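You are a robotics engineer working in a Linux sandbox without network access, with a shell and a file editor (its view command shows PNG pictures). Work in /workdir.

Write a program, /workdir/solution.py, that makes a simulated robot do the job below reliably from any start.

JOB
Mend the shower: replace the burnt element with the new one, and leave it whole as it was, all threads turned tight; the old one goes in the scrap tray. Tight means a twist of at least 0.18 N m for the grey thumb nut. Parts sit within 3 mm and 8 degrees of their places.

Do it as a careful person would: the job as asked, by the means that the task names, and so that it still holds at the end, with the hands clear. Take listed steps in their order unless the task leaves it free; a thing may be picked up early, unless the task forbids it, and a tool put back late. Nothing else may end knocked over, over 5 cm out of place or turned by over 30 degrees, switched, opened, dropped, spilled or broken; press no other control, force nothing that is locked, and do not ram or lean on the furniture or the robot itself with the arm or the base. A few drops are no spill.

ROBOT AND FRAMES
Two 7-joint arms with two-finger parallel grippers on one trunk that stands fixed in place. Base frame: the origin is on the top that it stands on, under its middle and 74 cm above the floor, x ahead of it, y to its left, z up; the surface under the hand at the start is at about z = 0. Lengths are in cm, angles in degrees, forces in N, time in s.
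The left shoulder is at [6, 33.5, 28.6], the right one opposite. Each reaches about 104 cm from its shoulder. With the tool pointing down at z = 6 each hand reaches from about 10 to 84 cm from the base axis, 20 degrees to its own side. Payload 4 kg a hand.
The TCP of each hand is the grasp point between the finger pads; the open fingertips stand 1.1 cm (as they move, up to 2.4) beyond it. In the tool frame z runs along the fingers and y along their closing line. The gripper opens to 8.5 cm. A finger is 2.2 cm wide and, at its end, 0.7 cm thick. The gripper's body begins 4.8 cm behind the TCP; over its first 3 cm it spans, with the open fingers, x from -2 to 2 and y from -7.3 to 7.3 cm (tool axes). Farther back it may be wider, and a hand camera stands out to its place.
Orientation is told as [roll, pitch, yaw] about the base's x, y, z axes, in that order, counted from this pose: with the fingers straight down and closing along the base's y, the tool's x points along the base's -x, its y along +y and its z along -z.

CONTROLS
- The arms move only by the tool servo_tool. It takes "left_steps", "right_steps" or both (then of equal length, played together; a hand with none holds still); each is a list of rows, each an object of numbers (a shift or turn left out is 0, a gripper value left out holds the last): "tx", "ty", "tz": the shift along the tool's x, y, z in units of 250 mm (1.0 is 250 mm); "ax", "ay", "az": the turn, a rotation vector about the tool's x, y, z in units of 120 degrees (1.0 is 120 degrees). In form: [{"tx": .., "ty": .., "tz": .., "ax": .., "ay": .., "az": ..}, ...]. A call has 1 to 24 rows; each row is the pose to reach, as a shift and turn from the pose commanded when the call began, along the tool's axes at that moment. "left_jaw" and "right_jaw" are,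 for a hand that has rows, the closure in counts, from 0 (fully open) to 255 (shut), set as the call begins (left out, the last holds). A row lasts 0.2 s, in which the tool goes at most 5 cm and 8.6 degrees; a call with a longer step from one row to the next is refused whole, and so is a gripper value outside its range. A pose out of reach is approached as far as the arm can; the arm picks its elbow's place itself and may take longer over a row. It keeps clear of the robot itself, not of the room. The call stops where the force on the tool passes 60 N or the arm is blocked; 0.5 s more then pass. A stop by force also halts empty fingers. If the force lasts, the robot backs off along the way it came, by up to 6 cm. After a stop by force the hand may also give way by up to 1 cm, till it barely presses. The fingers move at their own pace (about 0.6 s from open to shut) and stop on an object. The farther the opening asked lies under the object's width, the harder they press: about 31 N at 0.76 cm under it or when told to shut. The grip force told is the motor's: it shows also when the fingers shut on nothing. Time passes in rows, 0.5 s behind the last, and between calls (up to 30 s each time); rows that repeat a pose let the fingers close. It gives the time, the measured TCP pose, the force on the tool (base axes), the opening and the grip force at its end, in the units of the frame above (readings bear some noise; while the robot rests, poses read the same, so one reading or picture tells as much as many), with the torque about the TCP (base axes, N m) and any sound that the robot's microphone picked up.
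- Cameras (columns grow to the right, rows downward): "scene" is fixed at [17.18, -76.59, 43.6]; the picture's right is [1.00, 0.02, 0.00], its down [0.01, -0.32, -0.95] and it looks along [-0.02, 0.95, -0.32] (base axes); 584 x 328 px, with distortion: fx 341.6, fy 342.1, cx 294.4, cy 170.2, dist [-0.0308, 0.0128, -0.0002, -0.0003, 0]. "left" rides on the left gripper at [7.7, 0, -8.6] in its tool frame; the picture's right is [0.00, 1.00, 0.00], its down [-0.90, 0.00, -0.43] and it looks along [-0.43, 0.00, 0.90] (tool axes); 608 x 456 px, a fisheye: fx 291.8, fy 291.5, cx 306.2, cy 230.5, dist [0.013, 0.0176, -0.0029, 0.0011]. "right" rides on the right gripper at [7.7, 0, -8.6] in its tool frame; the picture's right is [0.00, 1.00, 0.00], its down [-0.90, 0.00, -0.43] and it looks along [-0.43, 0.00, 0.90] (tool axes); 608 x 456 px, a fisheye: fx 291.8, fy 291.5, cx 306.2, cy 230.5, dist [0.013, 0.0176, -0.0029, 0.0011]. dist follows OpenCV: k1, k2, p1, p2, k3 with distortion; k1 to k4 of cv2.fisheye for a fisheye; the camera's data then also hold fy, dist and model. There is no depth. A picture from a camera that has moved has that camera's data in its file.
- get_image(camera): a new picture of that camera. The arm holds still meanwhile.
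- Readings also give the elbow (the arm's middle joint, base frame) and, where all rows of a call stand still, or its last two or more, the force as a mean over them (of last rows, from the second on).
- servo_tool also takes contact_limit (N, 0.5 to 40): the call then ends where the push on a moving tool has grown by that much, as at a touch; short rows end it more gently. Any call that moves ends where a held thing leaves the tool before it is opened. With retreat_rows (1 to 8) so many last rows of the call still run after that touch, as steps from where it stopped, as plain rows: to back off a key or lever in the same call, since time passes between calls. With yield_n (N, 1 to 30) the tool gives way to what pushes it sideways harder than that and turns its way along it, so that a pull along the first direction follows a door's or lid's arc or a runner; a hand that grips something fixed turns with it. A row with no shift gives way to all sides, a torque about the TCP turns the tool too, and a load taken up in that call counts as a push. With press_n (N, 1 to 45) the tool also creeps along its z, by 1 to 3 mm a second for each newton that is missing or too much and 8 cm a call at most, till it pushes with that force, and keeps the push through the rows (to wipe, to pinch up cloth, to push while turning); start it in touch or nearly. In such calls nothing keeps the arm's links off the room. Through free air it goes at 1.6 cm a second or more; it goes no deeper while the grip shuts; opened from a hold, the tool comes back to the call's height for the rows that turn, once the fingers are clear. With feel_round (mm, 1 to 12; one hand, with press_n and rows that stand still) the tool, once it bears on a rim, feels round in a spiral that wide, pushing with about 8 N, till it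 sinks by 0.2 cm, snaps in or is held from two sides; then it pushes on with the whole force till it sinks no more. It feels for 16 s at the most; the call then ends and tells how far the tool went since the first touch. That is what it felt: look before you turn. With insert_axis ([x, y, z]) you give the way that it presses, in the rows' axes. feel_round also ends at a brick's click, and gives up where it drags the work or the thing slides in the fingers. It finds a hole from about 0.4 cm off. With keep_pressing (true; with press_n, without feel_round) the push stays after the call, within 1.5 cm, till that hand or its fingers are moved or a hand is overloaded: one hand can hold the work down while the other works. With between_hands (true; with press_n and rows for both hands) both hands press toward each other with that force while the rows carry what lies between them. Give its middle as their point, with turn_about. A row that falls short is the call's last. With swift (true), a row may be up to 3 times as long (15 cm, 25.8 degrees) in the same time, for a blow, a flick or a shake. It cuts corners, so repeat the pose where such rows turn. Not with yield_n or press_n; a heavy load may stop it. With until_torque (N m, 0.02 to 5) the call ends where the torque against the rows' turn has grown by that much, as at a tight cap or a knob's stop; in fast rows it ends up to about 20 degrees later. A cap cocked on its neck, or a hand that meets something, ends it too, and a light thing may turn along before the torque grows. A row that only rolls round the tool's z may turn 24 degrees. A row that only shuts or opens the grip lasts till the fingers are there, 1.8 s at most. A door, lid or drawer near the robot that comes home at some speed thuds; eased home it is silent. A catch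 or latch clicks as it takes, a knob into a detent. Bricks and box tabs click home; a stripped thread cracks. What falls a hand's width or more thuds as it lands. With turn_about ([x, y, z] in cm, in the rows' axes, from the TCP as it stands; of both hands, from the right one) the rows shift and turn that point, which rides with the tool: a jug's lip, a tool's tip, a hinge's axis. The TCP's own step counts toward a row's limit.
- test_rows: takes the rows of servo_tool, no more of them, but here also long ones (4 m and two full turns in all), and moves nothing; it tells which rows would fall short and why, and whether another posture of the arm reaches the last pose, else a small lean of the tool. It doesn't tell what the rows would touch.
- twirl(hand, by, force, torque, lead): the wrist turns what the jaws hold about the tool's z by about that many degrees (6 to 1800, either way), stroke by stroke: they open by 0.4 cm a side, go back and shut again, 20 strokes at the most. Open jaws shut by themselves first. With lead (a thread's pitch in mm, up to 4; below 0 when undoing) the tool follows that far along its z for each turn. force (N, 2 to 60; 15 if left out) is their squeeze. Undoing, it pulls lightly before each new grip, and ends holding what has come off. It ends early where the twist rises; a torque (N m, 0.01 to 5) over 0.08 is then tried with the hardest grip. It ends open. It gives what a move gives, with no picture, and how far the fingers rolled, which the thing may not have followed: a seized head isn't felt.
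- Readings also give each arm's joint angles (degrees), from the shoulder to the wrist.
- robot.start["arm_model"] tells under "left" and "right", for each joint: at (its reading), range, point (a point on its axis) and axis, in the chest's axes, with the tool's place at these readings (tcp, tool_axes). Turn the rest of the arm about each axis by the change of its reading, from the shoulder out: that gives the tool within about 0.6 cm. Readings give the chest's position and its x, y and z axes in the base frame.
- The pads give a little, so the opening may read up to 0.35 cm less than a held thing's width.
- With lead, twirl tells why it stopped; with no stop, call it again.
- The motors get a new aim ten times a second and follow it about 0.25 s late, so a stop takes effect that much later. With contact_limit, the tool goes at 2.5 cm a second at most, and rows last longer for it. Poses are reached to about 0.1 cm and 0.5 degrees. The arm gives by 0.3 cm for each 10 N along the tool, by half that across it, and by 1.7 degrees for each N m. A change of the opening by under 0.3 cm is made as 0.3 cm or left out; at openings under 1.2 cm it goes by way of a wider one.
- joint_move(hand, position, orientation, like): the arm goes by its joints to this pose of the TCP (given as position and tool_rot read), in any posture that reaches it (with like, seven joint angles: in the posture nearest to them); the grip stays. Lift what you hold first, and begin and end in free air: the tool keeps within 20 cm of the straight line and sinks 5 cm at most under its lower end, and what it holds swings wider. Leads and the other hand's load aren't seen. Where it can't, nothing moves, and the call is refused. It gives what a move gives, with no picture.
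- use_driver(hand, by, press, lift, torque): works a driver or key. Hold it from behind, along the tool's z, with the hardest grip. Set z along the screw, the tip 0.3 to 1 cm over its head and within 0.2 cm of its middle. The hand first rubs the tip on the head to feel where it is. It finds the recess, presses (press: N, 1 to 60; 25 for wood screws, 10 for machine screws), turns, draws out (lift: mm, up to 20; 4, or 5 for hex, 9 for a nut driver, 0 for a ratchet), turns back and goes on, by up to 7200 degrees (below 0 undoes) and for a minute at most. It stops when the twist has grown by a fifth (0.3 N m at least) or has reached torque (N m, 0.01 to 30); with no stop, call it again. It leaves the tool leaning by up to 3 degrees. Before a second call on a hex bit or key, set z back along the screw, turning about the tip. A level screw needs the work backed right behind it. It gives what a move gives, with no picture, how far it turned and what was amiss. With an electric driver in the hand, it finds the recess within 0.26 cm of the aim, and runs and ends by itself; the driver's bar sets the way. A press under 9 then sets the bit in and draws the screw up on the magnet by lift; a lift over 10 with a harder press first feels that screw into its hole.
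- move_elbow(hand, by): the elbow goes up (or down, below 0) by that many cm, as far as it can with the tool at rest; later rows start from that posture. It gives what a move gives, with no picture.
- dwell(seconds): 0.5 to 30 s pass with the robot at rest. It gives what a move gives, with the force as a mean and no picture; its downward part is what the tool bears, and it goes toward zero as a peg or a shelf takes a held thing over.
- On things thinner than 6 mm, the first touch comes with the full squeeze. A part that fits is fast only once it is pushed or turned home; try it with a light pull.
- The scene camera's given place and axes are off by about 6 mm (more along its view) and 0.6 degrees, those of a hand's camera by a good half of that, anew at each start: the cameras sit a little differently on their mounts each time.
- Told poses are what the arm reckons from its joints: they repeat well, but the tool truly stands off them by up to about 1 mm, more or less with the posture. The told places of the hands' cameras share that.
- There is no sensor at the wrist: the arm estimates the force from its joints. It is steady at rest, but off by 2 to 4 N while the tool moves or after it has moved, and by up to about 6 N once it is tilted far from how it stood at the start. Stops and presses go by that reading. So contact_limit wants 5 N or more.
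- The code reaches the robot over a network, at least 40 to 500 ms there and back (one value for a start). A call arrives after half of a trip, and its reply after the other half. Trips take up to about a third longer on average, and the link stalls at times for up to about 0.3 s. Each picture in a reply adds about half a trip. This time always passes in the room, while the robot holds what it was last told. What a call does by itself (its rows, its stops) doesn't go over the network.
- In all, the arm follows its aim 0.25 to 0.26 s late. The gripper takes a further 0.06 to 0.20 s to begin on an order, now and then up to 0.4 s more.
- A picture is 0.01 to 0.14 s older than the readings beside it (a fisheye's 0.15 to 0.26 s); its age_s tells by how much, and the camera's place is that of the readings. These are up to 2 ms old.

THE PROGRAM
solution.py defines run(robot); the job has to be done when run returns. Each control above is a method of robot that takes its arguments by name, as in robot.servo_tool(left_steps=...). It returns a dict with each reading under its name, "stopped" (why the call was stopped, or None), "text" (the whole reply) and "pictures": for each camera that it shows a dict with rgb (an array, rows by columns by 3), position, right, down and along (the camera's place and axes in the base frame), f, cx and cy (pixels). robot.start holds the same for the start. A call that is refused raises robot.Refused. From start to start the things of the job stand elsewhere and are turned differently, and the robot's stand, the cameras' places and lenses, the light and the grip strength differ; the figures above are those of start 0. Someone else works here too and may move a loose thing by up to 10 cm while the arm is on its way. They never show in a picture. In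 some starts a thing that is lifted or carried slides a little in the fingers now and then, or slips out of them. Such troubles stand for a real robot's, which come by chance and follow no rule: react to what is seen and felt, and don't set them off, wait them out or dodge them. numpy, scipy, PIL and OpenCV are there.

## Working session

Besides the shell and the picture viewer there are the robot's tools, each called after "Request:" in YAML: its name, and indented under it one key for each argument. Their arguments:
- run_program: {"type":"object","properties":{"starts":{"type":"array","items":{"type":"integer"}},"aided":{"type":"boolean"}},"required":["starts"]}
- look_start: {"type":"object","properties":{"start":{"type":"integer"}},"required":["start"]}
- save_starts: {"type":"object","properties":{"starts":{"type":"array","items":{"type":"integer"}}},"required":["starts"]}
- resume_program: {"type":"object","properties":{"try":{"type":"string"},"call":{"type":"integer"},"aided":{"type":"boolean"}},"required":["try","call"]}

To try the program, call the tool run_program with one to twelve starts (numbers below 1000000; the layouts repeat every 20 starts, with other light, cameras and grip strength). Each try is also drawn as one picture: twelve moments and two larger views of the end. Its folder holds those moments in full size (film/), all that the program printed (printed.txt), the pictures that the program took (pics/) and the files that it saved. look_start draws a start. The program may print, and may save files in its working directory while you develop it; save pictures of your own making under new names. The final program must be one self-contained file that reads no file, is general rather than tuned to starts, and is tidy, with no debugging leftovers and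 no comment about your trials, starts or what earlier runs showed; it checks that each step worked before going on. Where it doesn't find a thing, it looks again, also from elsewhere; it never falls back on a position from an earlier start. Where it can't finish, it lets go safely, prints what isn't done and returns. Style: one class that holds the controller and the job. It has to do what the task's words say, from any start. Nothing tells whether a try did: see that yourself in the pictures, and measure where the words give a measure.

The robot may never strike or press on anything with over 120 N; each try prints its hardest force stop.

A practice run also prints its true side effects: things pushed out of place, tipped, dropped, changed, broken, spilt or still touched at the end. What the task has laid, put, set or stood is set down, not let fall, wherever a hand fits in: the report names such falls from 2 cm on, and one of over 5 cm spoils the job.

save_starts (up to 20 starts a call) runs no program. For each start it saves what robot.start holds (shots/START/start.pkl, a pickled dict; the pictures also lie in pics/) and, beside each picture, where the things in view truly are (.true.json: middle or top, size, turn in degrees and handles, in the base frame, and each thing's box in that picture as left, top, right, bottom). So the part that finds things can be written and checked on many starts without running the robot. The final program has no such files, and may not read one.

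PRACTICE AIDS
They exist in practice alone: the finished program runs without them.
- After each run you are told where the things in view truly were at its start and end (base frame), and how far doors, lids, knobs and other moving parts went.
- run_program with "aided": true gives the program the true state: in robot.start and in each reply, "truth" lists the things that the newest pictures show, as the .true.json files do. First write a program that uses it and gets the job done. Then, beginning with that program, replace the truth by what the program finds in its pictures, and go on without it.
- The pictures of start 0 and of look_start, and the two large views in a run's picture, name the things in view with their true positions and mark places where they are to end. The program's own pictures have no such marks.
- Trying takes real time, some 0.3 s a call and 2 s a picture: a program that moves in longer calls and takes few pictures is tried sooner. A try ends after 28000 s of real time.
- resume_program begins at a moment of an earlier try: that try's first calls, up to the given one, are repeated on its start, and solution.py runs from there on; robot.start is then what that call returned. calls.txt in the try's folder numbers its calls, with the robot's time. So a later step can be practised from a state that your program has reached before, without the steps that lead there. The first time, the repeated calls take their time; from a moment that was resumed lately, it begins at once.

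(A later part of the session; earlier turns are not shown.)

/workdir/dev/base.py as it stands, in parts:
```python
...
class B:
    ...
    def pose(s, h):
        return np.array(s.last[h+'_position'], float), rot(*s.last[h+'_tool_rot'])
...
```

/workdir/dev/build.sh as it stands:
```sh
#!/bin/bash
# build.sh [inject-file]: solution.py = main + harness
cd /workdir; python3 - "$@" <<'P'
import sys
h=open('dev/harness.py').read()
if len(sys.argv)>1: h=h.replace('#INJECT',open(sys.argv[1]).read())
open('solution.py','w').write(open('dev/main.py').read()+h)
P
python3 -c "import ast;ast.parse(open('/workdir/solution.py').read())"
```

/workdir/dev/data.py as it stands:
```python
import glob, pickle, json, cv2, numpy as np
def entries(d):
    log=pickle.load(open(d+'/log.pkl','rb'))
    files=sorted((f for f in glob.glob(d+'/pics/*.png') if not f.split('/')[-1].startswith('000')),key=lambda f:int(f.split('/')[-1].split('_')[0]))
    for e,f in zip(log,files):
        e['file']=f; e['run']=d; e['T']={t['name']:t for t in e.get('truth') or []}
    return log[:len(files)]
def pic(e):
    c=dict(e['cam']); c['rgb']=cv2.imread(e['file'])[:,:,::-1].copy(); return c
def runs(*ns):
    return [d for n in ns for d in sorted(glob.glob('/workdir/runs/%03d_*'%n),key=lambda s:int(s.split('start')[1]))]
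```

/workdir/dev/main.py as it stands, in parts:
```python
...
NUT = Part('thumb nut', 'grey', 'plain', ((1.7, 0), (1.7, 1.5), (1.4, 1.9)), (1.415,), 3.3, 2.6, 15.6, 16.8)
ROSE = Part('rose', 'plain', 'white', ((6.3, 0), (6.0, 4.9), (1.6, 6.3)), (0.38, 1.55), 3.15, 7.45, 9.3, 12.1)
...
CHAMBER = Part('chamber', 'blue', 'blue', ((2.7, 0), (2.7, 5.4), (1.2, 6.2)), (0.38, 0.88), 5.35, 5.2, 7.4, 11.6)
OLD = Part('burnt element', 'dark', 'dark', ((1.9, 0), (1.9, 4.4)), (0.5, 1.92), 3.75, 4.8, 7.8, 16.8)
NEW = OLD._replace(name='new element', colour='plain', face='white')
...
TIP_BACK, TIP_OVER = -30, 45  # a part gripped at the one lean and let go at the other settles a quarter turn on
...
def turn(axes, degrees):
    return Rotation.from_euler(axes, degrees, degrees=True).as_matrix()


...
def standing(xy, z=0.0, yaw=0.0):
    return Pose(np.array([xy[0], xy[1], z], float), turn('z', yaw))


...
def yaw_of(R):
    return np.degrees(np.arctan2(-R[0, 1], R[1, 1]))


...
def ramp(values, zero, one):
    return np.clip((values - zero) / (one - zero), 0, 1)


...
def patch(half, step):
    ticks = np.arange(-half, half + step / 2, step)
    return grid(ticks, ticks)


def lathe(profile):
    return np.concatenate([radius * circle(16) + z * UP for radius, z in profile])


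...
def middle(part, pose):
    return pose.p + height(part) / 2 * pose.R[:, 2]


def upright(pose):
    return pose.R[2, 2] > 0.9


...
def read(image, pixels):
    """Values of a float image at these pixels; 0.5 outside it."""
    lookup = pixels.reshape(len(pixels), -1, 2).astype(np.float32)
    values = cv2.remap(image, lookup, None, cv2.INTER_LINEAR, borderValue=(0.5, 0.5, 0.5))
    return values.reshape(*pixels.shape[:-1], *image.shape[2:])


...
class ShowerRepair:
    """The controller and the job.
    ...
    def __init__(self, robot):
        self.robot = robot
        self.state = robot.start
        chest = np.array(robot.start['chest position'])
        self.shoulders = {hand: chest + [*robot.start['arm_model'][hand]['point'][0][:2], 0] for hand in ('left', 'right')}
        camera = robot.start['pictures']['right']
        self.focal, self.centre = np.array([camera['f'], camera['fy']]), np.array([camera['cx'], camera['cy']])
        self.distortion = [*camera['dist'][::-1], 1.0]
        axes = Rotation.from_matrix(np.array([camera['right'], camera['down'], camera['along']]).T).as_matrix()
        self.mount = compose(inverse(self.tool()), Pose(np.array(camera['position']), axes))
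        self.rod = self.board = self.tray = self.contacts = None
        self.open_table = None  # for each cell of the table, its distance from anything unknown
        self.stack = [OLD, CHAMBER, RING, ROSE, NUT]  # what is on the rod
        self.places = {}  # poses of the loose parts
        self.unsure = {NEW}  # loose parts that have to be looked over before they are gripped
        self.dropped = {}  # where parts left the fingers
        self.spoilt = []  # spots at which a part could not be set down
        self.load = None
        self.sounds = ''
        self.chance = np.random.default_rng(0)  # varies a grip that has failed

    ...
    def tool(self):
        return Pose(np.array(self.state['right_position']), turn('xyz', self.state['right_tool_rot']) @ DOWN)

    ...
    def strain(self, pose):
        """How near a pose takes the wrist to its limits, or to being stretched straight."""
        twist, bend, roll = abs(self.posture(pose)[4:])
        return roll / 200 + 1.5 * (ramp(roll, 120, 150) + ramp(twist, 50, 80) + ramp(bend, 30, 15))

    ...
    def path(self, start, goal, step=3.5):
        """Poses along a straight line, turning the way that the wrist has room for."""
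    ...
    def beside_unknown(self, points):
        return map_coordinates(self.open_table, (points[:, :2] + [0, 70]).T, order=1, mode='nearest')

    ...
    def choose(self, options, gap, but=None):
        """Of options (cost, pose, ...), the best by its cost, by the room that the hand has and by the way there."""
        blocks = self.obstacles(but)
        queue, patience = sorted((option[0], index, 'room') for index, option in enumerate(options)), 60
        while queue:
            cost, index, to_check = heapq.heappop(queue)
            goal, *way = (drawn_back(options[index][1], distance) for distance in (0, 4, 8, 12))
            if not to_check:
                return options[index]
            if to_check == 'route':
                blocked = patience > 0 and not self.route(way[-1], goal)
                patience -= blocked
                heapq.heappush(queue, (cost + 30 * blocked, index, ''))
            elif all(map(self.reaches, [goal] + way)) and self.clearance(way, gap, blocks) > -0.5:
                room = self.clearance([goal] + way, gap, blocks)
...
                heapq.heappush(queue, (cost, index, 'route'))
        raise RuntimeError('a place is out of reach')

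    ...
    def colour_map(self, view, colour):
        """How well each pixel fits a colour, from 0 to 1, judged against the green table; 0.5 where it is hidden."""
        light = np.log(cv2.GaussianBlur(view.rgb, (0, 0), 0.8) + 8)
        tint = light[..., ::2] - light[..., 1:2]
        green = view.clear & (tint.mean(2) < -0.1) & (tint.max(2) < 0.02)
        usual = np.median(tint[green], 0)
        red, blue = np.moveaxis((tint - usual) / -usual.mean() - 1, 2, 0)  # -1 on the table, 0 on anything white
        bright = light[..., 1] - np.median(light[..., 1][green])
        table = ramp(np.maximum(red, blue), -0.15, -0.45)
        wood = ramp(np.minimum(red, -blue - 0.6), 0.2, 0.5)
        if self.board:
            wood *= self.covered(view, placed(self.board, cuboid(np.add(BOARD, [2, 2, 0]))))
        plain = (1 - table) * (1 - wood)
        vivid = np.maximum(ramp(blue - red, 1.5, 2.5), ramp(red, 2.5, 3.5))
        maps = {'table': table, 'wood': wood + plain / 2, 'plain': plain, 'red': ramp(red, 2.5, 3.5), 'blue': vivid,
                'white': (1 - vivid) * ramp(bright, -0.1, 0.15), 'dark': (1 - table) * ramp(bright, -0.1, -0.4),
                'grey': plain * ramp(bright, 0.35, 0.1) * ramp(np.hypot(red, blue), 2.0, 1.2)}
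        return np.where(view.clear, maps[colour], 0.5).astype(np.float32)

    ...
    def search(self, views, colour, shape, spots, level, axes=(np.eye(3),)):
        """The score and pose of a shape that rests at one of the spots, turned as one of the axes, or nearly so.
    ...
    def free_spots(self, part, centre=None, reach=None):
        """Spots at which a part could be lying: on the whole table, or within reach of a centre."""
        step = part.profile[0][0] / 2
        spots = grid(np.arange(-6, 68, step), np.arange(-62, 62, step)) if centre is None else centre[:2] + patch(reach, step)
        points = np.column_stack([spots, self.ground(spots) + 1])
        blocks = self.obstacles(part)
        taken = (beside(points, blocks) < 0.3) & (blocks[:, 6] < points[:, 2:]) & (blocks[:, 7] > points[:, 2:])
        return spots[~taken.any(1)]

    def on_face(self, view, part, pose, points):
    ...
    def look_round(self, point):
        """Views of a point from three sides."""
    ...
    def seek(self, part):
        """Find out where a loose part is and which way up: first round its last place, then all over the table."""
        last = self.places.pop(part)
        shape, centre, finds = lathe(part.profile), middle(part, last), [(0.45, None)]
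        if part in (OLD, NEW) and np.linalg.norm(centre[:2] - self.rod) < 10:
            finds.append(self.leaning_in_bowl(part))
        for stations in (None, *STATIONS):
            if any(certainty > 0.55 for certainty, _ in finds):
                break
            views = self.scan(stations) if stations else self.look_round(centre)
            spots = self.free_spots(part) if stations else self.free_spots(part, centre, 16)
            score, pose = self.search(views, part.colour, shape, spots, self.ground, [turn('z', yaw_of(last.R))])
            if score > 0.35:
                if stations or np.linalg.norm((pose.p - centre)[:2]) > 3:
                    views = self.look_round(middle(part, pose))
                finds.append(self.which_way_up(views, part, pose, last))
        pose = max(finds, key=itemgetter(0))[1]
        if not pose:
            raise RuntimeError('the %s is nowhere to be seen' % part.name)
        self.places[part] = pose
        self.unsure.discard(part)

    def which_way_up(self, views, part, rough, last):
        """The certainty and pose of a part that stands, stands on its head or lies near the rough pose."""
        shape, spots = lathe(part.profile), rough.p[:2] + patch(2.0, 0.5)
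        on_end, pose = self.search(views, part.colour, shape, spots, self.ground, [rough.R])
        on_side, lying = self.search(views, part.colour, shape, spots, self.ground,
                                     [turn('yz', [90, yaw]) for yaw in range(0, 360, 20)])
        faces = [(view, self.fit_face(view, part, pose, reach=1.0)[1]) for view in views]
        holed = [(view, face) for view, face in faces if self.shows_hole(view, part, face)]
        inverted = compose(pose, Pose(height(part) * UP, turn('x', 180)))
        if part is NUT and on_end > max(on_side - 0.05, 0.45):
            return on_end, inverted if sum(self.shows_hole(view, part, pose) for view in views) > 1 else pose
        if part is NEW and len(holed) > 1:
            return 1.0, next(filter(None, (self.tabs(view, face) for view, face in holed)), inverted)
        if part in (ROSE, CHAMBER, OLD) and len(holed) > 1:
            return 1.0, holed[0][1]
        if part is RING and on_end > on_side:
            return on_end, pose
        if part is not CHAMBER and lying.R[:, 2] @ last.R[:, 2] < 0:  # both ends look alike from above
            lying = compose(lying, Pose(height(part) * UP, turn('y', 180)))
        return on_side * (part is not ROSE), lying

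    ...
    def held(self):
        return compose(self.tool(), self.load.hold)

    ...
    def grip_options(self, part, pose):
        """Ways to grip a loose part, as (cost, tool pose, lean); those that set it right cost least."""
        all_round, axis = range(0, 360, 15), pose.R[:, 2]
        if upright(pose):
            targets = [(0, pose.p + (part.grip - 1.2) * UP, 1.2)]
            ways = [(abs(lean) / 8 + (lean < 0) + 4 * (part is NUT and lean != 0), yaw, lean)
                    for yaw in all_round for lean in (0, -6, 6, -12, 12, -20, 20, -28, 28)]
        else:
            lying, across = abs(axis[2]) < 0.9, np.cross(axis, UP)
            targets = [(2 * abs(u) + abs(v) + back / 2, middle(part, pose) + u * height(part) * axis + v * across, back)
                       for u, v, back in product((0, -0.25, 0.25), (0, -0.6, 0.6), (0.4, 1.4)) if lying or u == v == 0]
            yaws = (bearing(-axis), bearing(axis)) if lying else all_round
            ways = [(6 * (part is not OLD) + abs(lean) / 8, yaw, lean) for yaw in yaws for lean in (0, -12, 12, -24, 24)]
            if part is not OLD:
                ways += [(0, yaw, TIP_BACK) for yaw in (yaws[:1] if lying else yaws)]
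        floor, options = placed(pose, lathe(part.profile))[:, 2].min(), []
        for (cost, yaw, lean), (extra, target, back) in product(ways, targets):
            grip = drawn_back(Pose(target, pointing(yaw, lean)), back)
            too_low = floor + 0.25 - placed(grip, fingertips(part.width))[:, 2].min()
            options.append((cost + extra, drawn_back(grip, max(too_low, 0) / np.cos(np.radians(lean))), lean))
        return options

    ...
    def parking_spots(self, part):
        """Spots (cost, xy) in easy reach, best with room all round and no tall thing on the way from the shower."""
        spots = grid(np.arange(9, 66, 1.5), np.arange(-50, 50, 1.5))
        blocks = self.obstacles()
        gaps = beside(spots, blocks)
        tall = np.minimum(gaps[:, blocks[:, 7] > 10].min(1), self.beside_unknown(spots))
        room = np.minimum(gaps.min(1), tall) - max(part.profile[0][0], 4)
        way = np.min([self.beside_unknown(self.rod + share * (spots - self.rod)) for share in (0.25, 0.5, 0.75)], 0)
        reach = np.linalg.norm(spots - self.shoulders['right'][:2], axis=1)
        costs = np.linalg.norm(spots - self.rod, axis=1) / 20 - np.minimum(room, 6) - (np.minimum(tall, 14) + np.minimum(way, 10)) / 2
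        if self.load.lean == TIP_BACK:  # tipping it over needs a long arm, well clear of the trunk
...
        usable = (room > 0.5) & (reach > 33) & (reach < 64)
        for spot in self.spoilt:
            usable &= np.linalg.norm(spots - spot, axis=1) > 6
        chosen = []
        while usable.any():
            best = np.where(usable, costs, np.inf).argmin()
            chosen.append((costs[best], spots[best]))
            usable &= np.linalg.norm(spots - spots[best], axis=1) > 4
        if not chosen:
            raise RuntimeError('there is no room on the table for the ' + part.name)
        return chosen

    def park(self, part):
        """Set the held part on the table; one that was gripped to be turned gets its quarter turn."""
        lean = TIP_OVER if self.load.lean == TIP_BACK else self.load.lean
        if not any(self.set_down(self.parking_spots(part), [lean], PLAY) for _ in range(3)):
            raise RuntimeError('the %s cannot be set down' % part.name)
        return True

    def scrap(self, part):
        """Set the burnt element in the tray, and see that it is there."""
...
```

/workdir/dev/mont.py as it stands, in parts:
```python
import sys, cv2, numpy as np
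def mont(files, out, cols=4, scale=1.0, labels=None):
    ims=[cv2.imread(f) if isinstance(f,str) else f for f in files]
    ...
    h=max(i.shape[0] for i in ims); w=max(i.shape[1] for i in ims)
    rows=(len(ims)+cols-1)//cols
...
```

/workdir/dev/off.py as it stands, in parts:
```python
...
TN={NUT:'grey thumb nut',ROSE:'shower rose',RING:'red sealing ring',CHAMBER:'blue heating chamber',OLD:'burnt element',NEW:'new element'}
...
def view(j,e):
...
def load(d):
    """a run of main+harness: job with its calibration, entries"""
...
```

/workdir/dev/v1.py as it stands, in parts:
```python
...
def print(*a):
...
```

```bash
cd /workdir; cp dev/main.py dev/main_v3b.py; python3 - <<'P'
s=open('dev/main.py').read()
def rep(a,b):
    global s
    assert s.count(a)==1,(s.count(a),a)
    s=s.replace(a,b)
rep("cost += self.strain(goal) + max(3 - room, 0) + 2 * max(1 - room, 0)","cost += self.strain(goal) + np.interp(room, [-3, 0, 1, 3], [45, 5, 2, 0])")
rep("4 * (part is NUT and lean != 0)","2 * (part is NUT and lean != 0)")
rep('''        if self.load.lean == TIP_BACK:  # tipping it over needs a long arm, well clear of the trunk
            costs += 15 * (ramp(reach, 48, 42) + ramp(spots[:, 0], 24, 14))
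''','''        if not upright(self.held()):  # turning it needs a long arm, well clear of the trunk
            costs += 15 * (ramp(reach, 42, 36) + ramp(spots[:, 0], 24, 14))
''')
rep('''        plain = (1 - table) * (1 - wood)
        vivid = np.maximum(ramp(blue - red, 1.5, 2.5), ramp(red, 2.5, 3.5))
''','''        vivid = np.maximum(ramp(blue - red, 1.5, 2.5), ramp(red, 2.5, 3.5))
        plain = (1 - table) * (1 - wood) * (1 - vivid)
''')
rep('''            raise RuntimeError('the %s cannot be set down' % part.name)
''','''            raise RuntimeError('the %s cannot be set down' % part.name)
        if lean != TIP_OVER and not upright(self.places[part]):  # if it can't be turned here, try elsewhere
            self.spoilt.append(self.places[part].p[:2])
''')
rep("# spots at which a part could not be set down","# spots at which parts are not to be set down again")
open('dev/main.py','w').write(s)
P
python3 - <<'P'
import sys,glob; sys.path.insert(0,'/workdir/dev')
from off import *
import main_v3b as B
j,E=load('runs/025_start84'); j.stack=[]
j.places={CHAMBER:standing(E[60]['T']['blue heating chamber']['centre']) if 'blue heating chamber' in E[60]['T'] else standing((24,16)),NUT:standing((28.5,23.5)),ROSE:standing((42,-42.4)),OLD:standing((10.3,-17.1),0.4)}
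print(j.places[CHAMBER].p)
for rng in ((65,68),(71,74),(74,77),(77,80)):
    V=[view(j,e) for e in E[slice(*rng)]]
    for cm in (B.ShowerRepair.colour_map,ShowerRepair.colour_map):
        j.colour_map=cm.__get__(j)
        s,p=j.search(V,'plain',lathe(NEW.profile),j.free_spots(NEW),j.ground); print(rng,'%.2f'%s,p.p,end=' | ')
    print()
ims=[np.hstack([v.rgb[:,:,::-1],np.dstack([j.colour_map(v,'plain')*255]*3)]).astype(np.uint8) for v in V[:2]]
cv2.imwrite('dev/m.png',np.vstack(ims))
P
```

```text
[21.  16.1  0. ]
(65, 68) 0.35 [23.89 16.44  0.  ] | (65, 68) 0.37 [19.65 19.7   0.  ] | 
(71, 74) 0.34 [24.21 17.04  0.  ] | (71, 74) 0.35 [19.46 19.61  0.  ] | 
(74, 77) 0.36 [24.18 17.83  0.  ] | (74, 77) 0.39 [20.06 20.97  0.  ] | 
(77, 80) 0.40 [36.85  9.69  0.  ] | (77, 80) 0.40 [36.85  9.69  0.  ] | 
```

View /workdir/dev/m.png

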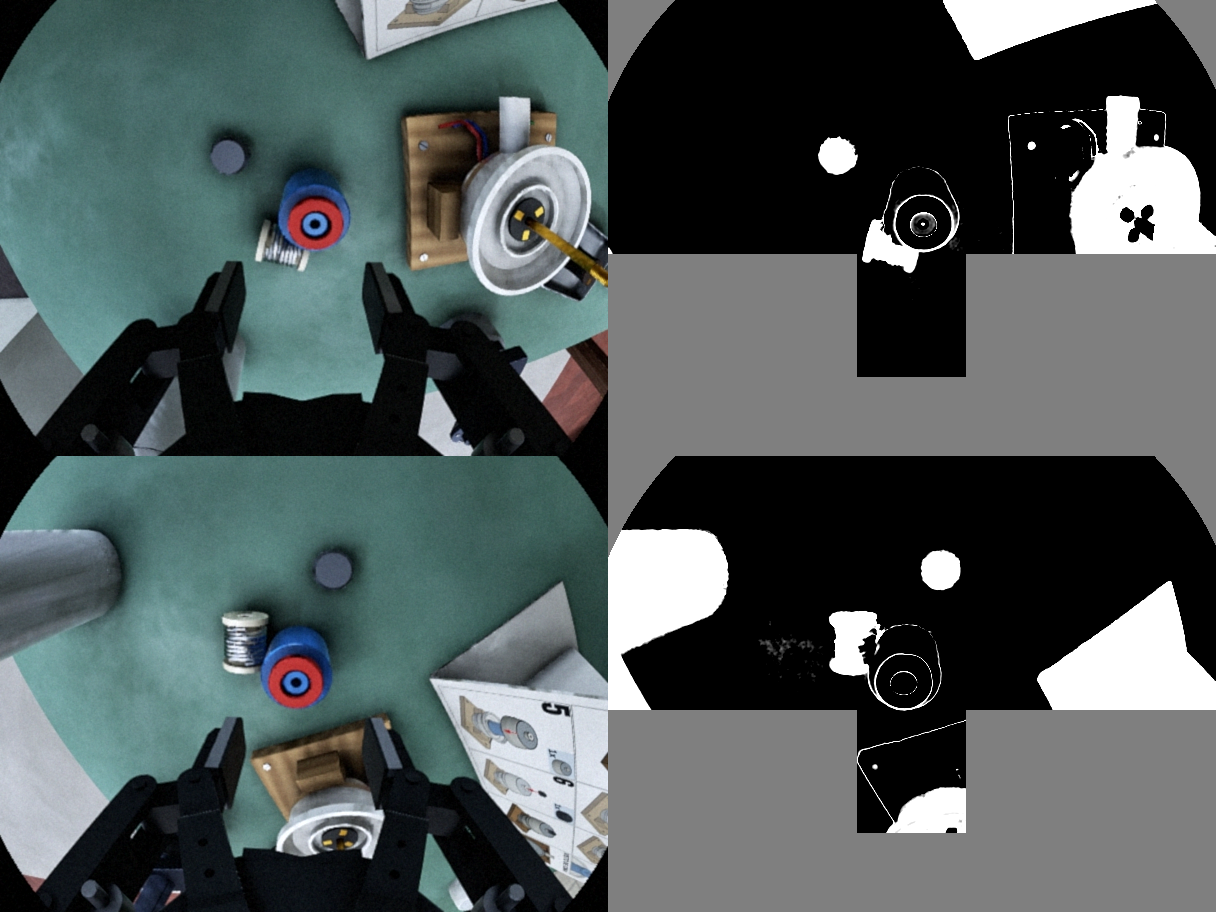

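```bash
cd /workdir; python3 - <<'P'
import sys,glob; sys.path.insert(0,'/workdir/dev')
from off import *
P={v:k for k,v in TN.items()}
PN={p.name:p for p in TN}
AX=[np.eye(3)]+[turn('yz',[90,y]) for y in (0,45,90,135)]
for d in runs(25)+runs(24)[:3]:
    j,E=load(d); T={}; i=0; n=0
    while i<len(E):
        e=E[i]; T.update(e['T']); tag=e['tag']
        if 'recover' in tag and 'seek' in tag and (tag.endswith('look_round') or tag.endswith('scan')):
            part=PN[tag.split('seek ')[-1].split('/')[0]]
            for x in E[i:i+3]: T.update(x['T'])
            for x in E[i+3:i+9]:
                if 'seek' in x['tag'] and TN[part] in x['T']: T[TN[part]]=x['T'][TN[part]]
            j.places={}; j.stack=[]
            for p in (OLD,NEW,CHAMBER,ROSE,NUT):
                t=T.get(TN[p])
                if p is part or not t: continue
                if np.hypot(*(t['centre'][:2]-j.rod))<1: j.stack.append(p)
                else: j.places[p]=standing(t['centre'],t['foot_top_z'][0])
            V=[view(j,x) for x in E[i:i+3]]; t=T[TN[part]]
            c=np.array([*V[1].tool.p[:2],0]); spots=j.free_spots(part) if tag.endswith('scan') else j.free_spots(part,c,16)
            out=[]
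            for ax in (AX[:1],AX):
                t0=time.time(); s,p=j.search(V,part.colour,lathe(part.profile),spots,j.ground,ax); m=middle(part,p)
                out.append('%.2f err %4.1f open %4.1f %.0fs'%(s,np.hypot(*(m[:2]-t['centre'][:2])),j.beside_unknown(m[None])[0],time.time()-t0))
            print(d[-12:],part.name.ljust(14),tag[-5:],'tilt %3d'%t['tilt'],'dist %4.1f'%np.hypot(*(c[:2]-t['centre'][:2])),' | '.join(out),flush=True)
            i+=3
        else: i+=1
P
```

```text
/025_start74 thumb nut      round tilt   0 dist  2.2 0.66 err  0.1 open 32.1 0s | 0.66 err  0.1 open 32.1 0s
/025_start74 burnt element  round tilt  90 dist  5.4 0.57 err  0.2 open 27.1 0s | 0.72 err  0.1 open 27.3 0s
/025_start74 burnt element  round tilt  90 dist  0.2 0.50 err  0.3 open 27.0 0s | 0.71 err  0.1 open 27.3 0s
/025_start74 new element    round tilt   0 dist  0.3 0.80 err  0.1 open 19.5 0s | 0.81 err  0.0 open 19.5 0s
/025_start74 chamber        round tilt   0 dist  5.3 0.92 err  0.0 open 11.5 0s | 0.68 err  0.1 open 11.5 0s
/025_start74 chamber        round tilt   0 dist  6.0 0.94 err  0.0 open 11.5 0s | 0.95 err  0.0 open 11.5 0s
/025_start74 thumb nut      round tilt 180 dist  3.9 0.58 err  0.1 open 25.1 0s | 0.59 err  0.1 open 25.1 0s
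/025_start74 thumb nut      round tilt 180 dist  0.1 0.50 err  0.1 open 25.1 0s | 0.50 err  0.1 open 25.1 0s
/025_start74 thumb nut      /scan tilt 180 dist 29.4 0.39 err 38.6 open -13.6 1s | 0.44 err 38.0 open -13.0 2s
/025_start74 thumb nut      round tilt 180 dist 21.9 0.52 err 34.3 open -9.5 0s | 0.65 err 33.8 open -9.0 0s
/025_start74 thumb nut      /scan tilt 180 dist 28.6 0.41 err 32.8 open -3.7 0s | 0.42 err 32.9 open -3.8 2s
/025_start74 thumb nut      round tilt  90 dist 41.2 0.33 err 43.0 open -3.7 0s | 0.32 err 43.1 open -3.7 0s
/025_start77 thumb nut      round tilt   0 dist  5.4 0.68 err  0.2 open 27.4 0s | 0.69 err  0.2 open 27.4 0s
/025_start77 chamber        round tilt   0 dist  0.5 0.92 err  0.1 open 14.4 0s | 0.68 err  0.2 open 14.7 0s
/025_start77 new element    round tilt   0 dist  6.8 0.82 err  0.1 open  8.2 0s | 0.81 err  0.1 open  8.2 0s
/025_start77 new element    round tilt   0 dist  6.0 0.76 err  0.2 open  8.1 0s | 0.76 err  0.2 open  8.1 0s
/025_start77 thumb nut      round tilt   0 dist  5.8 0.68 err  0.3 open 26.0 0s | 0.68 err  0.3 open 26.0 0s
/025_start80 thumb nut      round tilt   0 dist  0.1 0.67 err  0.1 open 13.8 0s | 0.68 err  0.1 open 13.8 0s
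/025_start80 chamber        round tilt   0 dist  7.5 0.88 err  0.1 open 10.1 0s | 0.88 err  0.1 open 10.1 0s
/025_start80 chamber        round tilt   0 dist  5.9 0.93 err  0.1 open 10.1 0s | 0.66 err  0.4 open 10.3 0s
/025_start80 burnt element  round tilt   0 dist  0.5 0.77 err  0.1 open 28.3 0s | 0.78 err  0.1 open 28.3 0s
/025_start80 new element    round tilt  73 dist  3.3 0.39 err 19.1 open -2.6 0s | 0.36 err  5.9 open 17.7 0s
/025_start80 new element    /scan tilt  73 dist 44.6 0.33 err 18.8 open -2.4 0s | 0.40 err 24.1 open 26.2 1s
/025_start80 new element    /scan tilt  73 dist 42.7 0.31 err 31.2 open 25.5 0s | 0.37 err 31.7 open 25.6 1s
/025_start84 thumb nut      round tilt   0 dist  2.4 0.72 err  0.1 open  9.8 0s | 0.72 err  0.1 open  9.8 0s
/025_start84 chamber        round tilt   0 dist  1.4 0.90 err  0.1 open 16.7 0s | 0.91 err  0.1 open 16.7 0s
/025_start84 burnt element  round tilt   0 dist  3.0 0.66 err  0.1 open 28.7 0s | 0.67 err  0.1 open 28.7 0s
/025_start84 burnt element  round tilt   0 dist  0.2 0.65 err  0.1 open 28.8 0s | 0.66 err  0.1 open 28.8 0s
/025_start84 new element    round tilt  90 dist 20.4 0.42 err 19.9 open -1.8 0s | 0.42 err 19.9 open -1.8 0s
/025_start84 new element    round tilt  90 dist 13.9 0.34 err 20.3 open -2.2 0s | 0.45 err  0.2 open 18.6 0s
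/025_start84 new element    /scan tilt  90 dist 52.0 0.35 err  0.9 open 18.2 0s | 0.50 err  0.4 open 18.1 1s
/025_start84 new element    /scan tilt  90 dist 49.9 0.39 err  0.7 open 18.3 0s | 0.51 err  0.2 open 18.4 1s
/025_start84 new element    round tilt  90 dist  5.2 0.39 err 19.8 open -1.9 0s | 0.52 err  0.2 open 18.3 0s
/025_start92 thumb nut      round tilt   0 dist 15.2 0.36 err  0.4 open 32.9 0s | 0.40 err  0.5 open 32.4 0s
/025_start92 thumb nut      round tilt   0 dist  7.0 0.62 err  0.9 open 32.6 0s | 0.62 err  0.9 open 32.6 0s
/025_start92 thumb nut      round tilt   0 dist  2.1 0.61 err  8.2 open 32.9 0s | 0.57 err  7.9 open 32.6 0s
/025_start92 new element    round tilt 180 dist 15.2 0.77 err  0.1 open 35.8 0s | 0.77 err  0.1 open 35.8 0s
/025_start92 new element    round tilt 180 dist  9.1 0.85 err  0.1 open 35.8 0s | 0.66 err  0.3 open 35.9 0s
/025_start92 thumb nut      round tilt   0 dist  0.3 0.69 err  0.3 open 20.5 0s | 0.62 err  0.4 open 20.2 0s
/025_start93 thumb nut      round tilt   0 dist  0.1 0.69 err  0.3 open 24.5 0s | 0.69 err  0.3 open 24.5 0s
/025_start93 new element    round tilt   0 dist  6.1 0.83 err  0.0 open 34.0 0s | 0.84 err  0.0 open 34.0 0s
/025_start93 chamber        round tilt   0 dist  8.0 0.93 err  0.1 open 15.3 0s | 0.66 err  0.4 open 14.9 0s
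/025_start93 chamber        round tilt   0 dist  0.1 0.88 err  0.1 open 15.2 0s | 0.89 err  0.1 open 15.2 0s
/025_start93 thumb nut      round tilt   0 dist  0.2 0.68 err  0.2 open 24.5 0s | 0.68 err  0.2 open 24.5 0s
/025_start97 thumb nut      round tilt   0 dist  6.0 0.66 err  0.2 open 27.8 0s | 0.66 err  0.2 open 27.8 0s
/025_start97 new element    round tilt   0 dist  7.7 0.91 err  0.1 open  7.6 0s | 0.64 err  0.2 open  7.4 0s
/025_start97 new element    round tilt   0 dist  5.9 0.85 err  0.1 open  7.6 0s | 0.85 err  0.1 open  7.6 0s
/025_start98 thumb nut      round tilt   0 dist  2.6 0.68 err  0.1 open 20.8 0s | 0.68 err  0.1 open 20.8 0s
/025_start99 thumb nut      round tilt   0 dist  1.7 0.72 err  0.1 open 16.9 0s | 0.61 err  0.3 open 16.5 0s
/025_start99 chamber        round tilt  26 dist  9.8 0.38 err  1.2 open 23.6 0s | 0.41 err  1.6 open 23.7 0s
/025_start99 chamber        round tilt  90 dist 55.6 0.58 err 55.5 open 22.2 0s | 0.59 err 55.5 open 22.3 0s
/025_start99 new element    round tilt  90 dist 14.2 0.50 err  0.2 open 12.5 0s | 0.71 err  0.0 open 12.6 0s
/025_start99 new element    round tilt  90 dist 18.7 0.46 err 19.2 open 11.6 0s | 0.65 err 18.5 open 12.7 0s
/025_start99 thumb nut      round tilt   0 dist  2.2 0.69 err  0.1 open 12.0 0s | 0.69 err  0.1 open 12.0 0s
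025_start100 thumb nut      round tilt 180 dist 21.8 0.28 err 15.9 open 33.7 0s | 0.26 err 15.6 open 32.6 0s
025_start100 thumb nut      /scan tilt 180 dist  9.0 0.60 err  0.0 open 21.8 1s | 0.61 err  0.0 open 21.8 2s
025_start100 thumb nut      round tilt  90 dist 48.2 0.76 err 48.2 open 21.9 0s | 0.66 err 48.1 open 22.0 0s
025_start101 thumb nut      round tilt 180 dist  4.0 0.74 err  0.1 open 14.3 0s | 0.55 err  0.5 open 14.0 0s
025_start101 thumb nut      round tilt  90 dist  8.8 0.75 err  8.7 open 14.3 0s | 0.75 err  8.7 open 14.3 0s
025_start101 new element    round tilt   0 dist 19.3 0.32 err 19.0 open 23.5 0s | 0.32 err 18.8 open 22.0 0s
025_start101 new element    /scan tilt   0 dist 60.1 0.68 err  0.1 open 20.6 0s | 0.68 err  0.1 open 20.6 1s
025_start101 new element    round tilt   0 dist  5.9 0.86 err  0.1 open 20.4 0s | 0.86 err  0.1 open 20.4 0s
025_start101 chamber        round tilt   0 dist  0.3 0.92 err  0.1 open 14.8 0s | 0.92 err  0.1 open 14.8 0s
025_start101 thumb nut      round tilt 180 dist 23.6 0.24 err 34.7 open 42.8 0s | 0.26 err 34.6 open 42.6 0s
025_start101 thumb nut      /scan tilt 180 dist 23.8 0.60 err  0.1 open  9.7 1s | 0.62 err  0.1 open  9.5 2s
025_start101 thumb nut      round tilt  90 dist  8.8 0.80 err  3.5 open  9.6 0s | 0.80 err  3.6 open  9.5 0s
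025_start102 thumb nut      round tilt   0 dist  7.6 0.70 err  0.1 open  8.6 0s | 0.70 err  0.1 open  8.6 0s
025_start102 thumb nut      round tilt   0 dist  6.0 0.74 err  0.1 open  8.5 0s | 0.74 err  0.1 open  8.5 0s
025_start102 new element    round tilt   0 dist  0.3 0.74 err  0.3 open 11.2 0s | 0.74 err  0.2 open 11.0 0s
025_start102 thumb nut      round tilt  90 dist  5.9 0.52 err  0.6 open 23.1 0s | 0.71 err  0.1 open 23.7 0s
025_start102 thumb nut      round tilt  90 dist  5.2 0.49 err  5.3 open 23.3 0s | 0.52 err  5.4 open 23.7 0s
/024_start74 thumb nut      round tilt   0 dist  0.3 0.67 err  0.2 open 32.9 0s | 0.61 err  0.3 open 32.6 0s
/024_start74 burnt element  round tilt  90 dist 36.5 0.39 err 35.4 open 16.7 0s | 0.44 err 35.9 open 17.0 0s
/024_start74 burnt element  round tilt  90 dist 35.6 0.40 err 35.5 open 16.3 0s | 0.52 err 35.7 open 16.6 0s
/024_start75 thumb nut      round tilt   0 dist  6.6 0.68 err  0.1 open 13.0 0s | 0.68 err  0.1 open 13.0 0s
/024_start75 thumb nut      round tilt   0 dist  0.1 0.66 err  0.1 open 13.1 0s | 0.61 err  0.2 open 12.9 0s
/024_start75 burnt element  round tilt  71 dist  6.3 0.40 err  1.9 open 16.0 0s | 0.43 err  0.8 open 17.2 0s
/024_start75 burnt element  round tilt  88 dist  3.5 0.40 err  3.4 open 16.6 0s | 0.48 err  2.6 open 16.9 0s
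/024_start75 thumb nut      round tilt   0 dist  9.9 0.63 err  0.2 open 20.6 0s | 0.63 err  0.2 open 20.6 0s
/024_start75 thumb nut      round tilt   0 dist  0.1 0.65 err  0.1 open 20.3 0s | 0.65 err  0.1 open 20.3 0s
/024_start77 thumb nut      round tilt   0 dist  6.0 0.68 err  0.2 open 26.6 0s | 0.59 err  0.4 open 26.9 0s
/024_start77 chamber        round tilt   0 dist  0.2 0.90 err  0.1 open 14.1 0s | 0.90 err  0.1 open 14.1 0s
/024_start77 new element    round tilt  90 dist 15.6 0.54 err  0.5 open 11.9 0s | 0.74 err  0.1 open 12.3 0s
/024_start77 new element    round tilt  90 dist 81.1 0.44 err 85.2 open 12.0 0s | 0.71 err 85.5 open 12.3 0s
```

```bash
cd /workdir; python3 - <<'P'
s=open('dev/main.py').read()
def rep(a,b):
    global s
    assert s.count(a)==1,(s.count(a),a)
    s=s.replace(a,b)
rep("        self.open_table = None  # for each cell","        self.open_table = np.ones((80, 140))  # for each cell")
rep("        return spots[~taken.any(1)]\n","        return spots[~taken.any(1) & (self.beside_unknown(spots) > 0)]\n")
rep("        shape, centre, finds = lathe(part.profile), middle(part, last), [(0.45, None)]\n",
"""        shape, centre, finds = lathe(part.profile), middle(part, last), [(0.45, None)]
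        axes = [np.eye(3)] + [turn('yz', [90, yaw]) for yaw in range(0, 180, 45) if part is not ROSE]
""")
rep("self.ground, [turn('z', yaw_of(last.R))])\n            if score > 0.35:\n                if stations or np.linalg.norm((pose.p - centre)[:2]) > 3:\n                    views = self.look_round(middle(part, pose))\n                finds.append(self.which_way_up(views, part, pose, last))",
    "self.ground, axes)\n            rough = middle(part, pose)\n            if score > 0.35:\n                if stations or np.linalg.norm((rough - centre)[:2]) > 3:\n                    views = self.look_round(rough)\n                finds.append(self.which_way_up(views, part, rough, last))")
rep("lies near the rough pose.","lies near the rough place.")
rep("rough.p[:2] + patch(2.0, 0.5)","rough[:2] + patch(2.0, 0.5)")
rep("spots, self.ground, [rough.R])","spots, self.ground, [turn('z', yaw_of(last.R))])")
rep("            return on_end, inverted if","            return 1.0, inverted if")
open('dev/main.py','w').write(s)
P
bash dev/build.sh dev/inj1.py
```

```text
(no output)
```

Request:
run_program:
  starts: [98,100,84,103,104,105,106,107,108,109,110,111]
  aided: true

```text
start 98: the program ran to its end; ended at 1168 s after 663 calls; force stops 0; side effects: none; picture: runs/026_start98/film.png
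truly, at the start (base frame, cm): shower rose middle [21.5, 10.0, 12.4], turned -90.0 degrees; new element middle [12.3, 24.1, 2.2], turned 127.0 degrees; grey thumb nut middle [21.5, 10.0, 16.5], turned -90.0 degrees; scrap top [28.4, -14.7, 0.4], turned -91.0 degrees; leaflet middle [49.5, 0.4, 13.3], turned -98.0 degrees; scrap tray middle [28.4, -14.7, 1.5], turned -91.0 degrees
truly, at the end (base frame, cm): shower rose middle [21.5, 10.0, 12.4], turned -95.0 degrees; new element middle [21.5, 10.0, 10.0], turned -91.0 degrees; grey thumb nut middle [21.5, 10.0, 16.5], turned -120.0 degrees; burnt element middle [28.2, -14.8, 2.6], turned -15.0 degrees; scrap top [28.4, -14.7, 0.4], turned -91.0 degrees; leaflet middle [49.5, 0.4, 13.3], turned -98.0 degrees; scrap tray middle [28.4, -14.7, 1.5], turned -91.0 degrees
The shower is mended.

start 100: the program ran to its end; ended at 942 s after 667 calls; force stops 0; side effects: none; picture: runs/026_start100/film.png
truly, at the start (base frame, cm): shower rose middle [21.5, 10.0, 12.4], turned -90.0 degrees; new element middle [19.8, 27.4, 2.2], turned 166.0 degrees; grey thumb nut middle [21.5, 10.0, 16.5], turned -90.0 degrees; scrap top [16.6, -15.6, 0.4], turned -66.0 degrees; leaflet middle [50.2, 6.9, 13.3], turned -74.0 degrees; scrap tray middle [16.6, -15.6, 1.5], turned -66.0 degrees
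truly, at the end (base frame, cm): blue heating chamber middle [52.5, -44.1, 3.1], turned -160.0 degrees; red sealing ring middle [52.5, -44.2, 5.9], turned -160.0 degrees; shower rose middle [42.1, -30.5, 3.2], turned -160.0 degrees; new element middle [20.2, 24.3, 1.9], turned 135.0 degrees; grey thumb nut middle [31.5, -11.1, 1.0], turned 145.0 degrees; scrap top [16.6, -15.6, 0.4], turned -66.0 degrees; leaflet middle [50.2, 6.9, 13.3], turned -74.0 degrees
Stopped, as the arm does not reach a pose that it needs. Not done: fit the new element; fit the chamber; fit the sealing ring; fit the rose; fit the thumb nut.

start 84: the program ran to its end; ended at 537 s after 222 calls; force stops 1, the hardest at 60 N; side effects: yd element burnt was dropped, not set down; picture: runs/026_start84/film.png
truly, at the start (base frame, cm): shower rose middle [21.5, 0.0, 12.4], turned -90.0 degrees; new element middle [15.5, 24.9, 2.2], turned -33.0 degrees; grey thumb nut middle [21.5, 0.0, 16.5], turned -90.0 degrees; scrap top [10.5, -16.7, 0.4], turned -119.0 degrees; leaflet middle [50.1, -6.2, 13.3], turned -72.0 degrees; scrap tray middle [10.5, -16.7, 1.5], turned -119.0 degrees
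truly, at the end (base frame, cm): blue heating chamber middle [22.4, 16.0, 3.1], turned -79.0 degrees; red sealing ring middle [22.3, 16.0, 5.9], turned -79.0 degrees; shower rose middle [39.0, -41.0, 3.2], turned -170.0 degrees; new element middle [15.5, 24.9, 2.2], turned -33.0 degrees; grey thumb nut middle [28.4, 23.6, 1.0], turned 3.0 degrees; burnt element middle [17.7, -10.7, 2.9], turned 165.0 degrees; scrap top [10.5, -16.9, 0.4], turned -120.0 degrees; scrap tray middle [10.5, -16.9, 1.5], turned -120.0 degrees; leaflet middle [50.1, -6.2, 13.3], turned -72.0 degrees
Stopped, as the arm was stopped: stopped in row 4 (right hand): the force on the tool passed its limit at 60 N (the readings are from after the stop); the commanded pose is now the measured one. Not done: put the burnt element in the scrap tray; find the contacts; fit the new element; fit the chamber; fit the sealing ring; fit the rose; fit the thumb nut.

start 103: the program ran to its end; ended at 1184 s after 666 calls; force stops 0; side effects: yd element burnt was dropped, not set down; picture: runs/026_start103/film.png
truly, at the start (base frame, cm): shower rose middle [21.5, 0.0, 12.4], turned -90.0 degrees; new element middle [25.8, 15.0, 2.2], turned -30.0 degrees; grey thumb nut middle [21.5, 0.0, 16.5], turned -90.0 degrees; scrap top [19.1, -22.3, 0.4], turned -73.0 degrees; leaflet middle [46.8, -0.8, 13.3], turned -81.0 degrees; scrap tray middle [19.1, -22.3, 1.5], turned -73.0 degrees
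truly, at the end (base frame, cm): shower rose middle [21.5, 0.0, 12.4], turned -90.0 degrees; new element middle [21.5, 0.0, 10.0], turned 149.0 degrees; grey thumb nut middle [21.5, 0.0, 16.5], turned 104.0 degrees; burnt element middle [19.1, -22.5, 2.6], turned -100.0 degrees; scrap top [19.1, -22.3, 0.4], turned -73.0 degrees; leaflet middle [46.8, -0.8, 13.3], turned -81.0 degrees; scrap tray middle [19.1, -22.3, 1.5], turned -73.0 degrees
The shower is mended.

start 104: the program ran to its end; ended at 1017 s after 515 calls; force stops 0; side effects: none; picture: runs/026_start104/film.png
truly, at the start (base frame, cm): shower rose middle [21.5, 0.0, 12.4], turned -90.0 degrees; new element middle [15.5, 24.9, 2.2], turned -33.0 degrees; grey thumb nut middle [21.5, 0.0, 16.5], turned -90.0 degrees; scrap top [10.5, -16.7, 0.4], turned -119.0 degrees; leaflet middle [50.1, -6.2, 13.3], turned -72.0 degrees
truly, at the end (base frame, cm): shower rose middle [21.5, 0.0, 12.4], turned -90.0 degrees; new element middle [21.5, 0.0, 10.0], turned -90.0 degrees; grey thumb nut middle [21.5, 0.0, 16.5], turned 72.0 degrees; burnt element middle [10.7, -18.4, 2.6], turned -64.0 degrees; scrap top [10.5, -16.7, 0.4], turned -119.0 degrees; leaflet middle [50.1, -6.2, 13.3], turned -72.0 degrees; scrap tray middle [10.5, -16.7, 1.5], turned -119.0 degrees
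The shower is mended.

start 105: the program ran to its end; ended at 1122 s after 557 calls; force stops 0; side effects: none; picture: runs/026_start105/film.png
truly, at the start (base frame, cm): shower rose middle [26.5, 0.0, 12.4], turned -90.0 degrees; new element middle [25.9, 17.7, 2.2], turned -24.0 degrees; grey thumb nut middle [26.5, 0.0, 16.5], turned -90.0 degrees; scrap top [30.1, -22.6, 0.4], turned -95.0 degrees; leaflet middle [57.9, -2.6, 13.3], turned -71.0 degrees
truly, at the end (base frame, cm): shower rose middle [26.5, 0.0, 12.4], turned -146.0 degrees; new element middle [26.5, 0.0, 10.0], turned -90.0 degrees; grey thumb nut middle [26.5, 0.0, 16.5], turned 83.0 degrees; burnt element middle [29.8, -22.8, 2.6], turned -133.0 degrees; scrap top [30.1, -22.6, 0.4], turned -95.0 degrees; leaflet middle [57.9, -2.6, 13.3], turned -71.0 degrees; scrap tray middle [30.1, -22.6, 1.5], turned -95.0 degrees
The shower is mended.

start 106: the program ran to its end; ended at 703 s after 337 calls; force stops 0; side effects: yd element burnt was dropped, not set down; picture: runs/026_start106/film.png
truly, at the start (base frame, cm): shower rose middle [26.5, -5.0, 12.4], turned -90.0 degrees; new element middle [31.1, 9.9, 2.2], turned -66.0 degrees; grey thumb nut middle [26.5, -5.0, 16.5], turned -90.0 degrees; scrap top [21.7, -26.8, 0.4], turned -103.0 degrees; leaflet middle [54.2, 4.1, 13.3], turned -111.0 degrees; scrap tray middle [21.7, -26.8, 1.5], turned -103.0 degrees
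truly, at the end (base frame, cm): blue heating chamber middle [43.6, -53.1, 3.1], turned 177.0 degrees; red sealing ring middle [43.6, -53.1, 5.9], turned 177.0 degrees; shower rose middle [36.0, 23.6, 3.2], turned -83.0 degrees; new element middle [31.1, 9.9, 2.2], turned -66.0 degrees; grey thumb nut middle [19.4, 14.5, 1.0], turned 119.0 degrees; burnt element middle [48.8, -33.8, 1.9], turned -134.0 degrees; scrap top [45.5, -42.4, 0.4], turned -133.0 degrees; scrap tray middle [45.5, -42.4, 1.5], turned -133.0 degrees
Stopped, as the arm was stopped: stopped in row 2 (right hand): the arm was blocked (hand on something outside); the commanded pose is now the measured one. Not done: put the burnt element in the scrap tray; find the contacts; fit the new element; fit the chamber; fit the sealing ring; fit the rose; fit the thumb nut.

start 107: the program ran to its end; ended at 1150 s after 678 calls; force stops 0; side effects: none; picture: runs/026_start107/film.png
truly, at the start (base frame, cm): shower rose middle [21.5, 0.0, 12.4], turned -90.0 degrees; new element middle [9.2, -1.5, 2.2], turned -154.0 degrees; grey thumb nut middle [21.5, 0.0, 16.5], turned -90.0 degrees; scrap top [9.7, -13.7, 0.4], turned -76.0 degrees; leaflet middle [56.0, 2.5, 13.3], turned -103.0 degrees
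truly, at the end (base frame, cm): shower rose middle [21.5, 0.0, 12.4], turned -92.0 degrees; new element middle [21.5, 0.0, 10.0], turned 30.0 degrees; grey thumb nut middle [21.5, 0.0, 16.5], turned -59.0 degrees; burnt element middle [10.0, -13.5, 2.6], turned -140.0 degrees; scrap top [9.7, -13.7, 0.4], turned -76.0 degrees; scrap tray middle [9.7, -13.7, 1.5], turned -76.0 degrees; leaflet middle [56.0, 2.5, 13.3], turned -103.0 degrees
The shower is mended.

start 108: the program ran to its end; ended at 522 s after 208 calls; force stops 0; side effects: none; picture: runs/026_start108/film.png
truly, at the start (base frame, cm): shower rose middle [21.5, 5.0, 12.4], turned -90.0 degrees; new element middle [6.1, 15.3, 2.2], turned 99.0 degrees; grey thumb nut middle [21.5, 5.0, 16.5], turned -90.0 degrees; scrap top [11.0, -14.1, 0.4], turned -60.0 degrees; leaflet middle [50.6, 1.5, 13.3], turned -110.0 degrees
truly, at the end (base frame, cm): blue heating chamber middle [50.0, 27.3, 2.6], turned -6.0 degrees; red sealing ring middle [49.6, 34.5, 0.5], turned 1.0 degrees; shower rose middle [36.1, -47.1, 3.2], turned 172.0 degrees; new element middle [6.1, 15.3, 2.2], turned 99.0 degrees; grey thumb nut middle [25.5, 25.0, 1.0], turned 2.0 degrees; burnt element middle [21.5, 5.0, 10.0], turned -90.0 degrees; scrap top [11.0, -14.1, 0.4], turned -60.0 degrees; leaflet middle [50.6, 1.5, 13.3], turned -110.0 degrees
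Stopped, as a place is out of reach. Not done: take off the chamber; put the burnt element in the scrap tray; find the contacts; fit the new element; fit the chamber; fit the sealing ring; fit the rose; fit the thumb nut.

start 109: the program ran to its end; ended at 1404 s after 1118 calls; force stops 0; side effects: none; picture: runs/026_start109/film.png
truly, at the start (base frame, cm): shower rose middle [21.5, 5.0, 12.4], turned -90.0 degrees; new element middle [10.5, 17.6, 2.2], turned 43.0 degrees; grey thumb nut middle [21.5, 5.0, 16.5], turned -90.0 degrees; scrap top [26.8, -15.6, 0.4], turned -69.0 degrees; leaflet middle [48.2, -5.7, 13.3], turned -98.0 degrees; scrap tray middle [26.8, -15.6, 1.5], turned -69.0 degrees
truly, at the end (base frame, cm): shower rose middle [21.5, 5.0, 12.4], turned -97.0 degrees; new element middle [21.5, 5.0, 10.0], turned -89.0 degrees; grey thumb nut middle [21.5, 5.0, 16.5], turned -112.0 degrees; burnt element middle [26.8, -15.6, 2.6], turned -113.0 degrees; scrap top [26.8, -15.6, 0.4], turned -69.0 degrees; leaflet middle [48.2, -5.7, 13.3], turned -98.0 degrees; scrap tray middle [26.8, -15.6, 1.5], turned -69.0 degrees
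The shower is mended.

start 110: the program ran to its end; ended at 1087 s after 891 calls; force stops 0; side effects: none; picture: runs/026_start110/film.png
truly, at the start (base frame, cm): shower rose middle [21.5, 0.0, 12.4], turned -90.0 degrees; new element middle [23.5, 16.3, 2.2], turned 127.0 degrees; grey thumb nut middle [21.5, 0.0, 16.5], turned -90.0 degrees; scrap top [23.6, -19.9, 0.4], turned -93.0 degrees; leaflet middle [55.8, -9.1, 13.3], turned -100.0 degrees; scrap tray middle [23.6, -19.9, 1.5], turned -93.0 degrees
truly, at the end (base frame, cm): shower rose middle [21.4, 0.0, 12.4], turned -90.0 degrees; new element middle [21.5, 0.0, 10.0], turned 149.0 degrees; grey thumb nut middle [28.0, 19.7, 1.7], turned 89.0 degrees; burnt element middle [23.3, -19.9, 2.6], turned -140.0 degrees; scrap top [23.6, -19.9, 0.4], turned -93.0 degrees
Stopped, as the arm was stopped: stopped in row 1 (right hand): the arm was blocked (arm near the robot's body); the commanded pose is now the measured one. Not done: fit the thumb nut.

start 111: the program ran to its end; ended at 938 s after 490 calls; force stops 0; side effects: none; picture: runs/026_start111/film.png
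truly, at the start (base frame, cm): shower rose middle [16.5, -10.0, 12.4], turned -90.0 degrees; new element middle [22.8, 7.2, 2.2], turned -132.0 degrees; grey thumb nut middle [16.5, -10.0, 16.5], turned -90.0 degrees; scrap top [19.9, -32.1, 0.4], turned -100.0 degrees; leaflet middle [50.7, -14.2, 13.3], turned -85.0 degrees; scrap tray middle [19.9, -32.1, 1.5], turned -100.0 degrees
truly, at the end (base frame, cm): shower rose middle [16.5, -10.0, 12.4], turned -90.0 degrees; new element middle [16.5, -10.0, 10.0], turned -90.0 degrees; grey thumb nut middle [16.5, -10.0, 16.5], turned 70.0 degrees; burnt element middle [18.5, -31.6, 2.6], turned -168.0 degrees; scrap top [19.9, -32.1, 0.4], turned -100.0 degrees; scrap tray middle [19.9, -32.1, 1.5], turned -100.0 degrees; leaflet middle [50.7, -14.2, 13.3], turned -85.0 degrees
The shower is mended.
```

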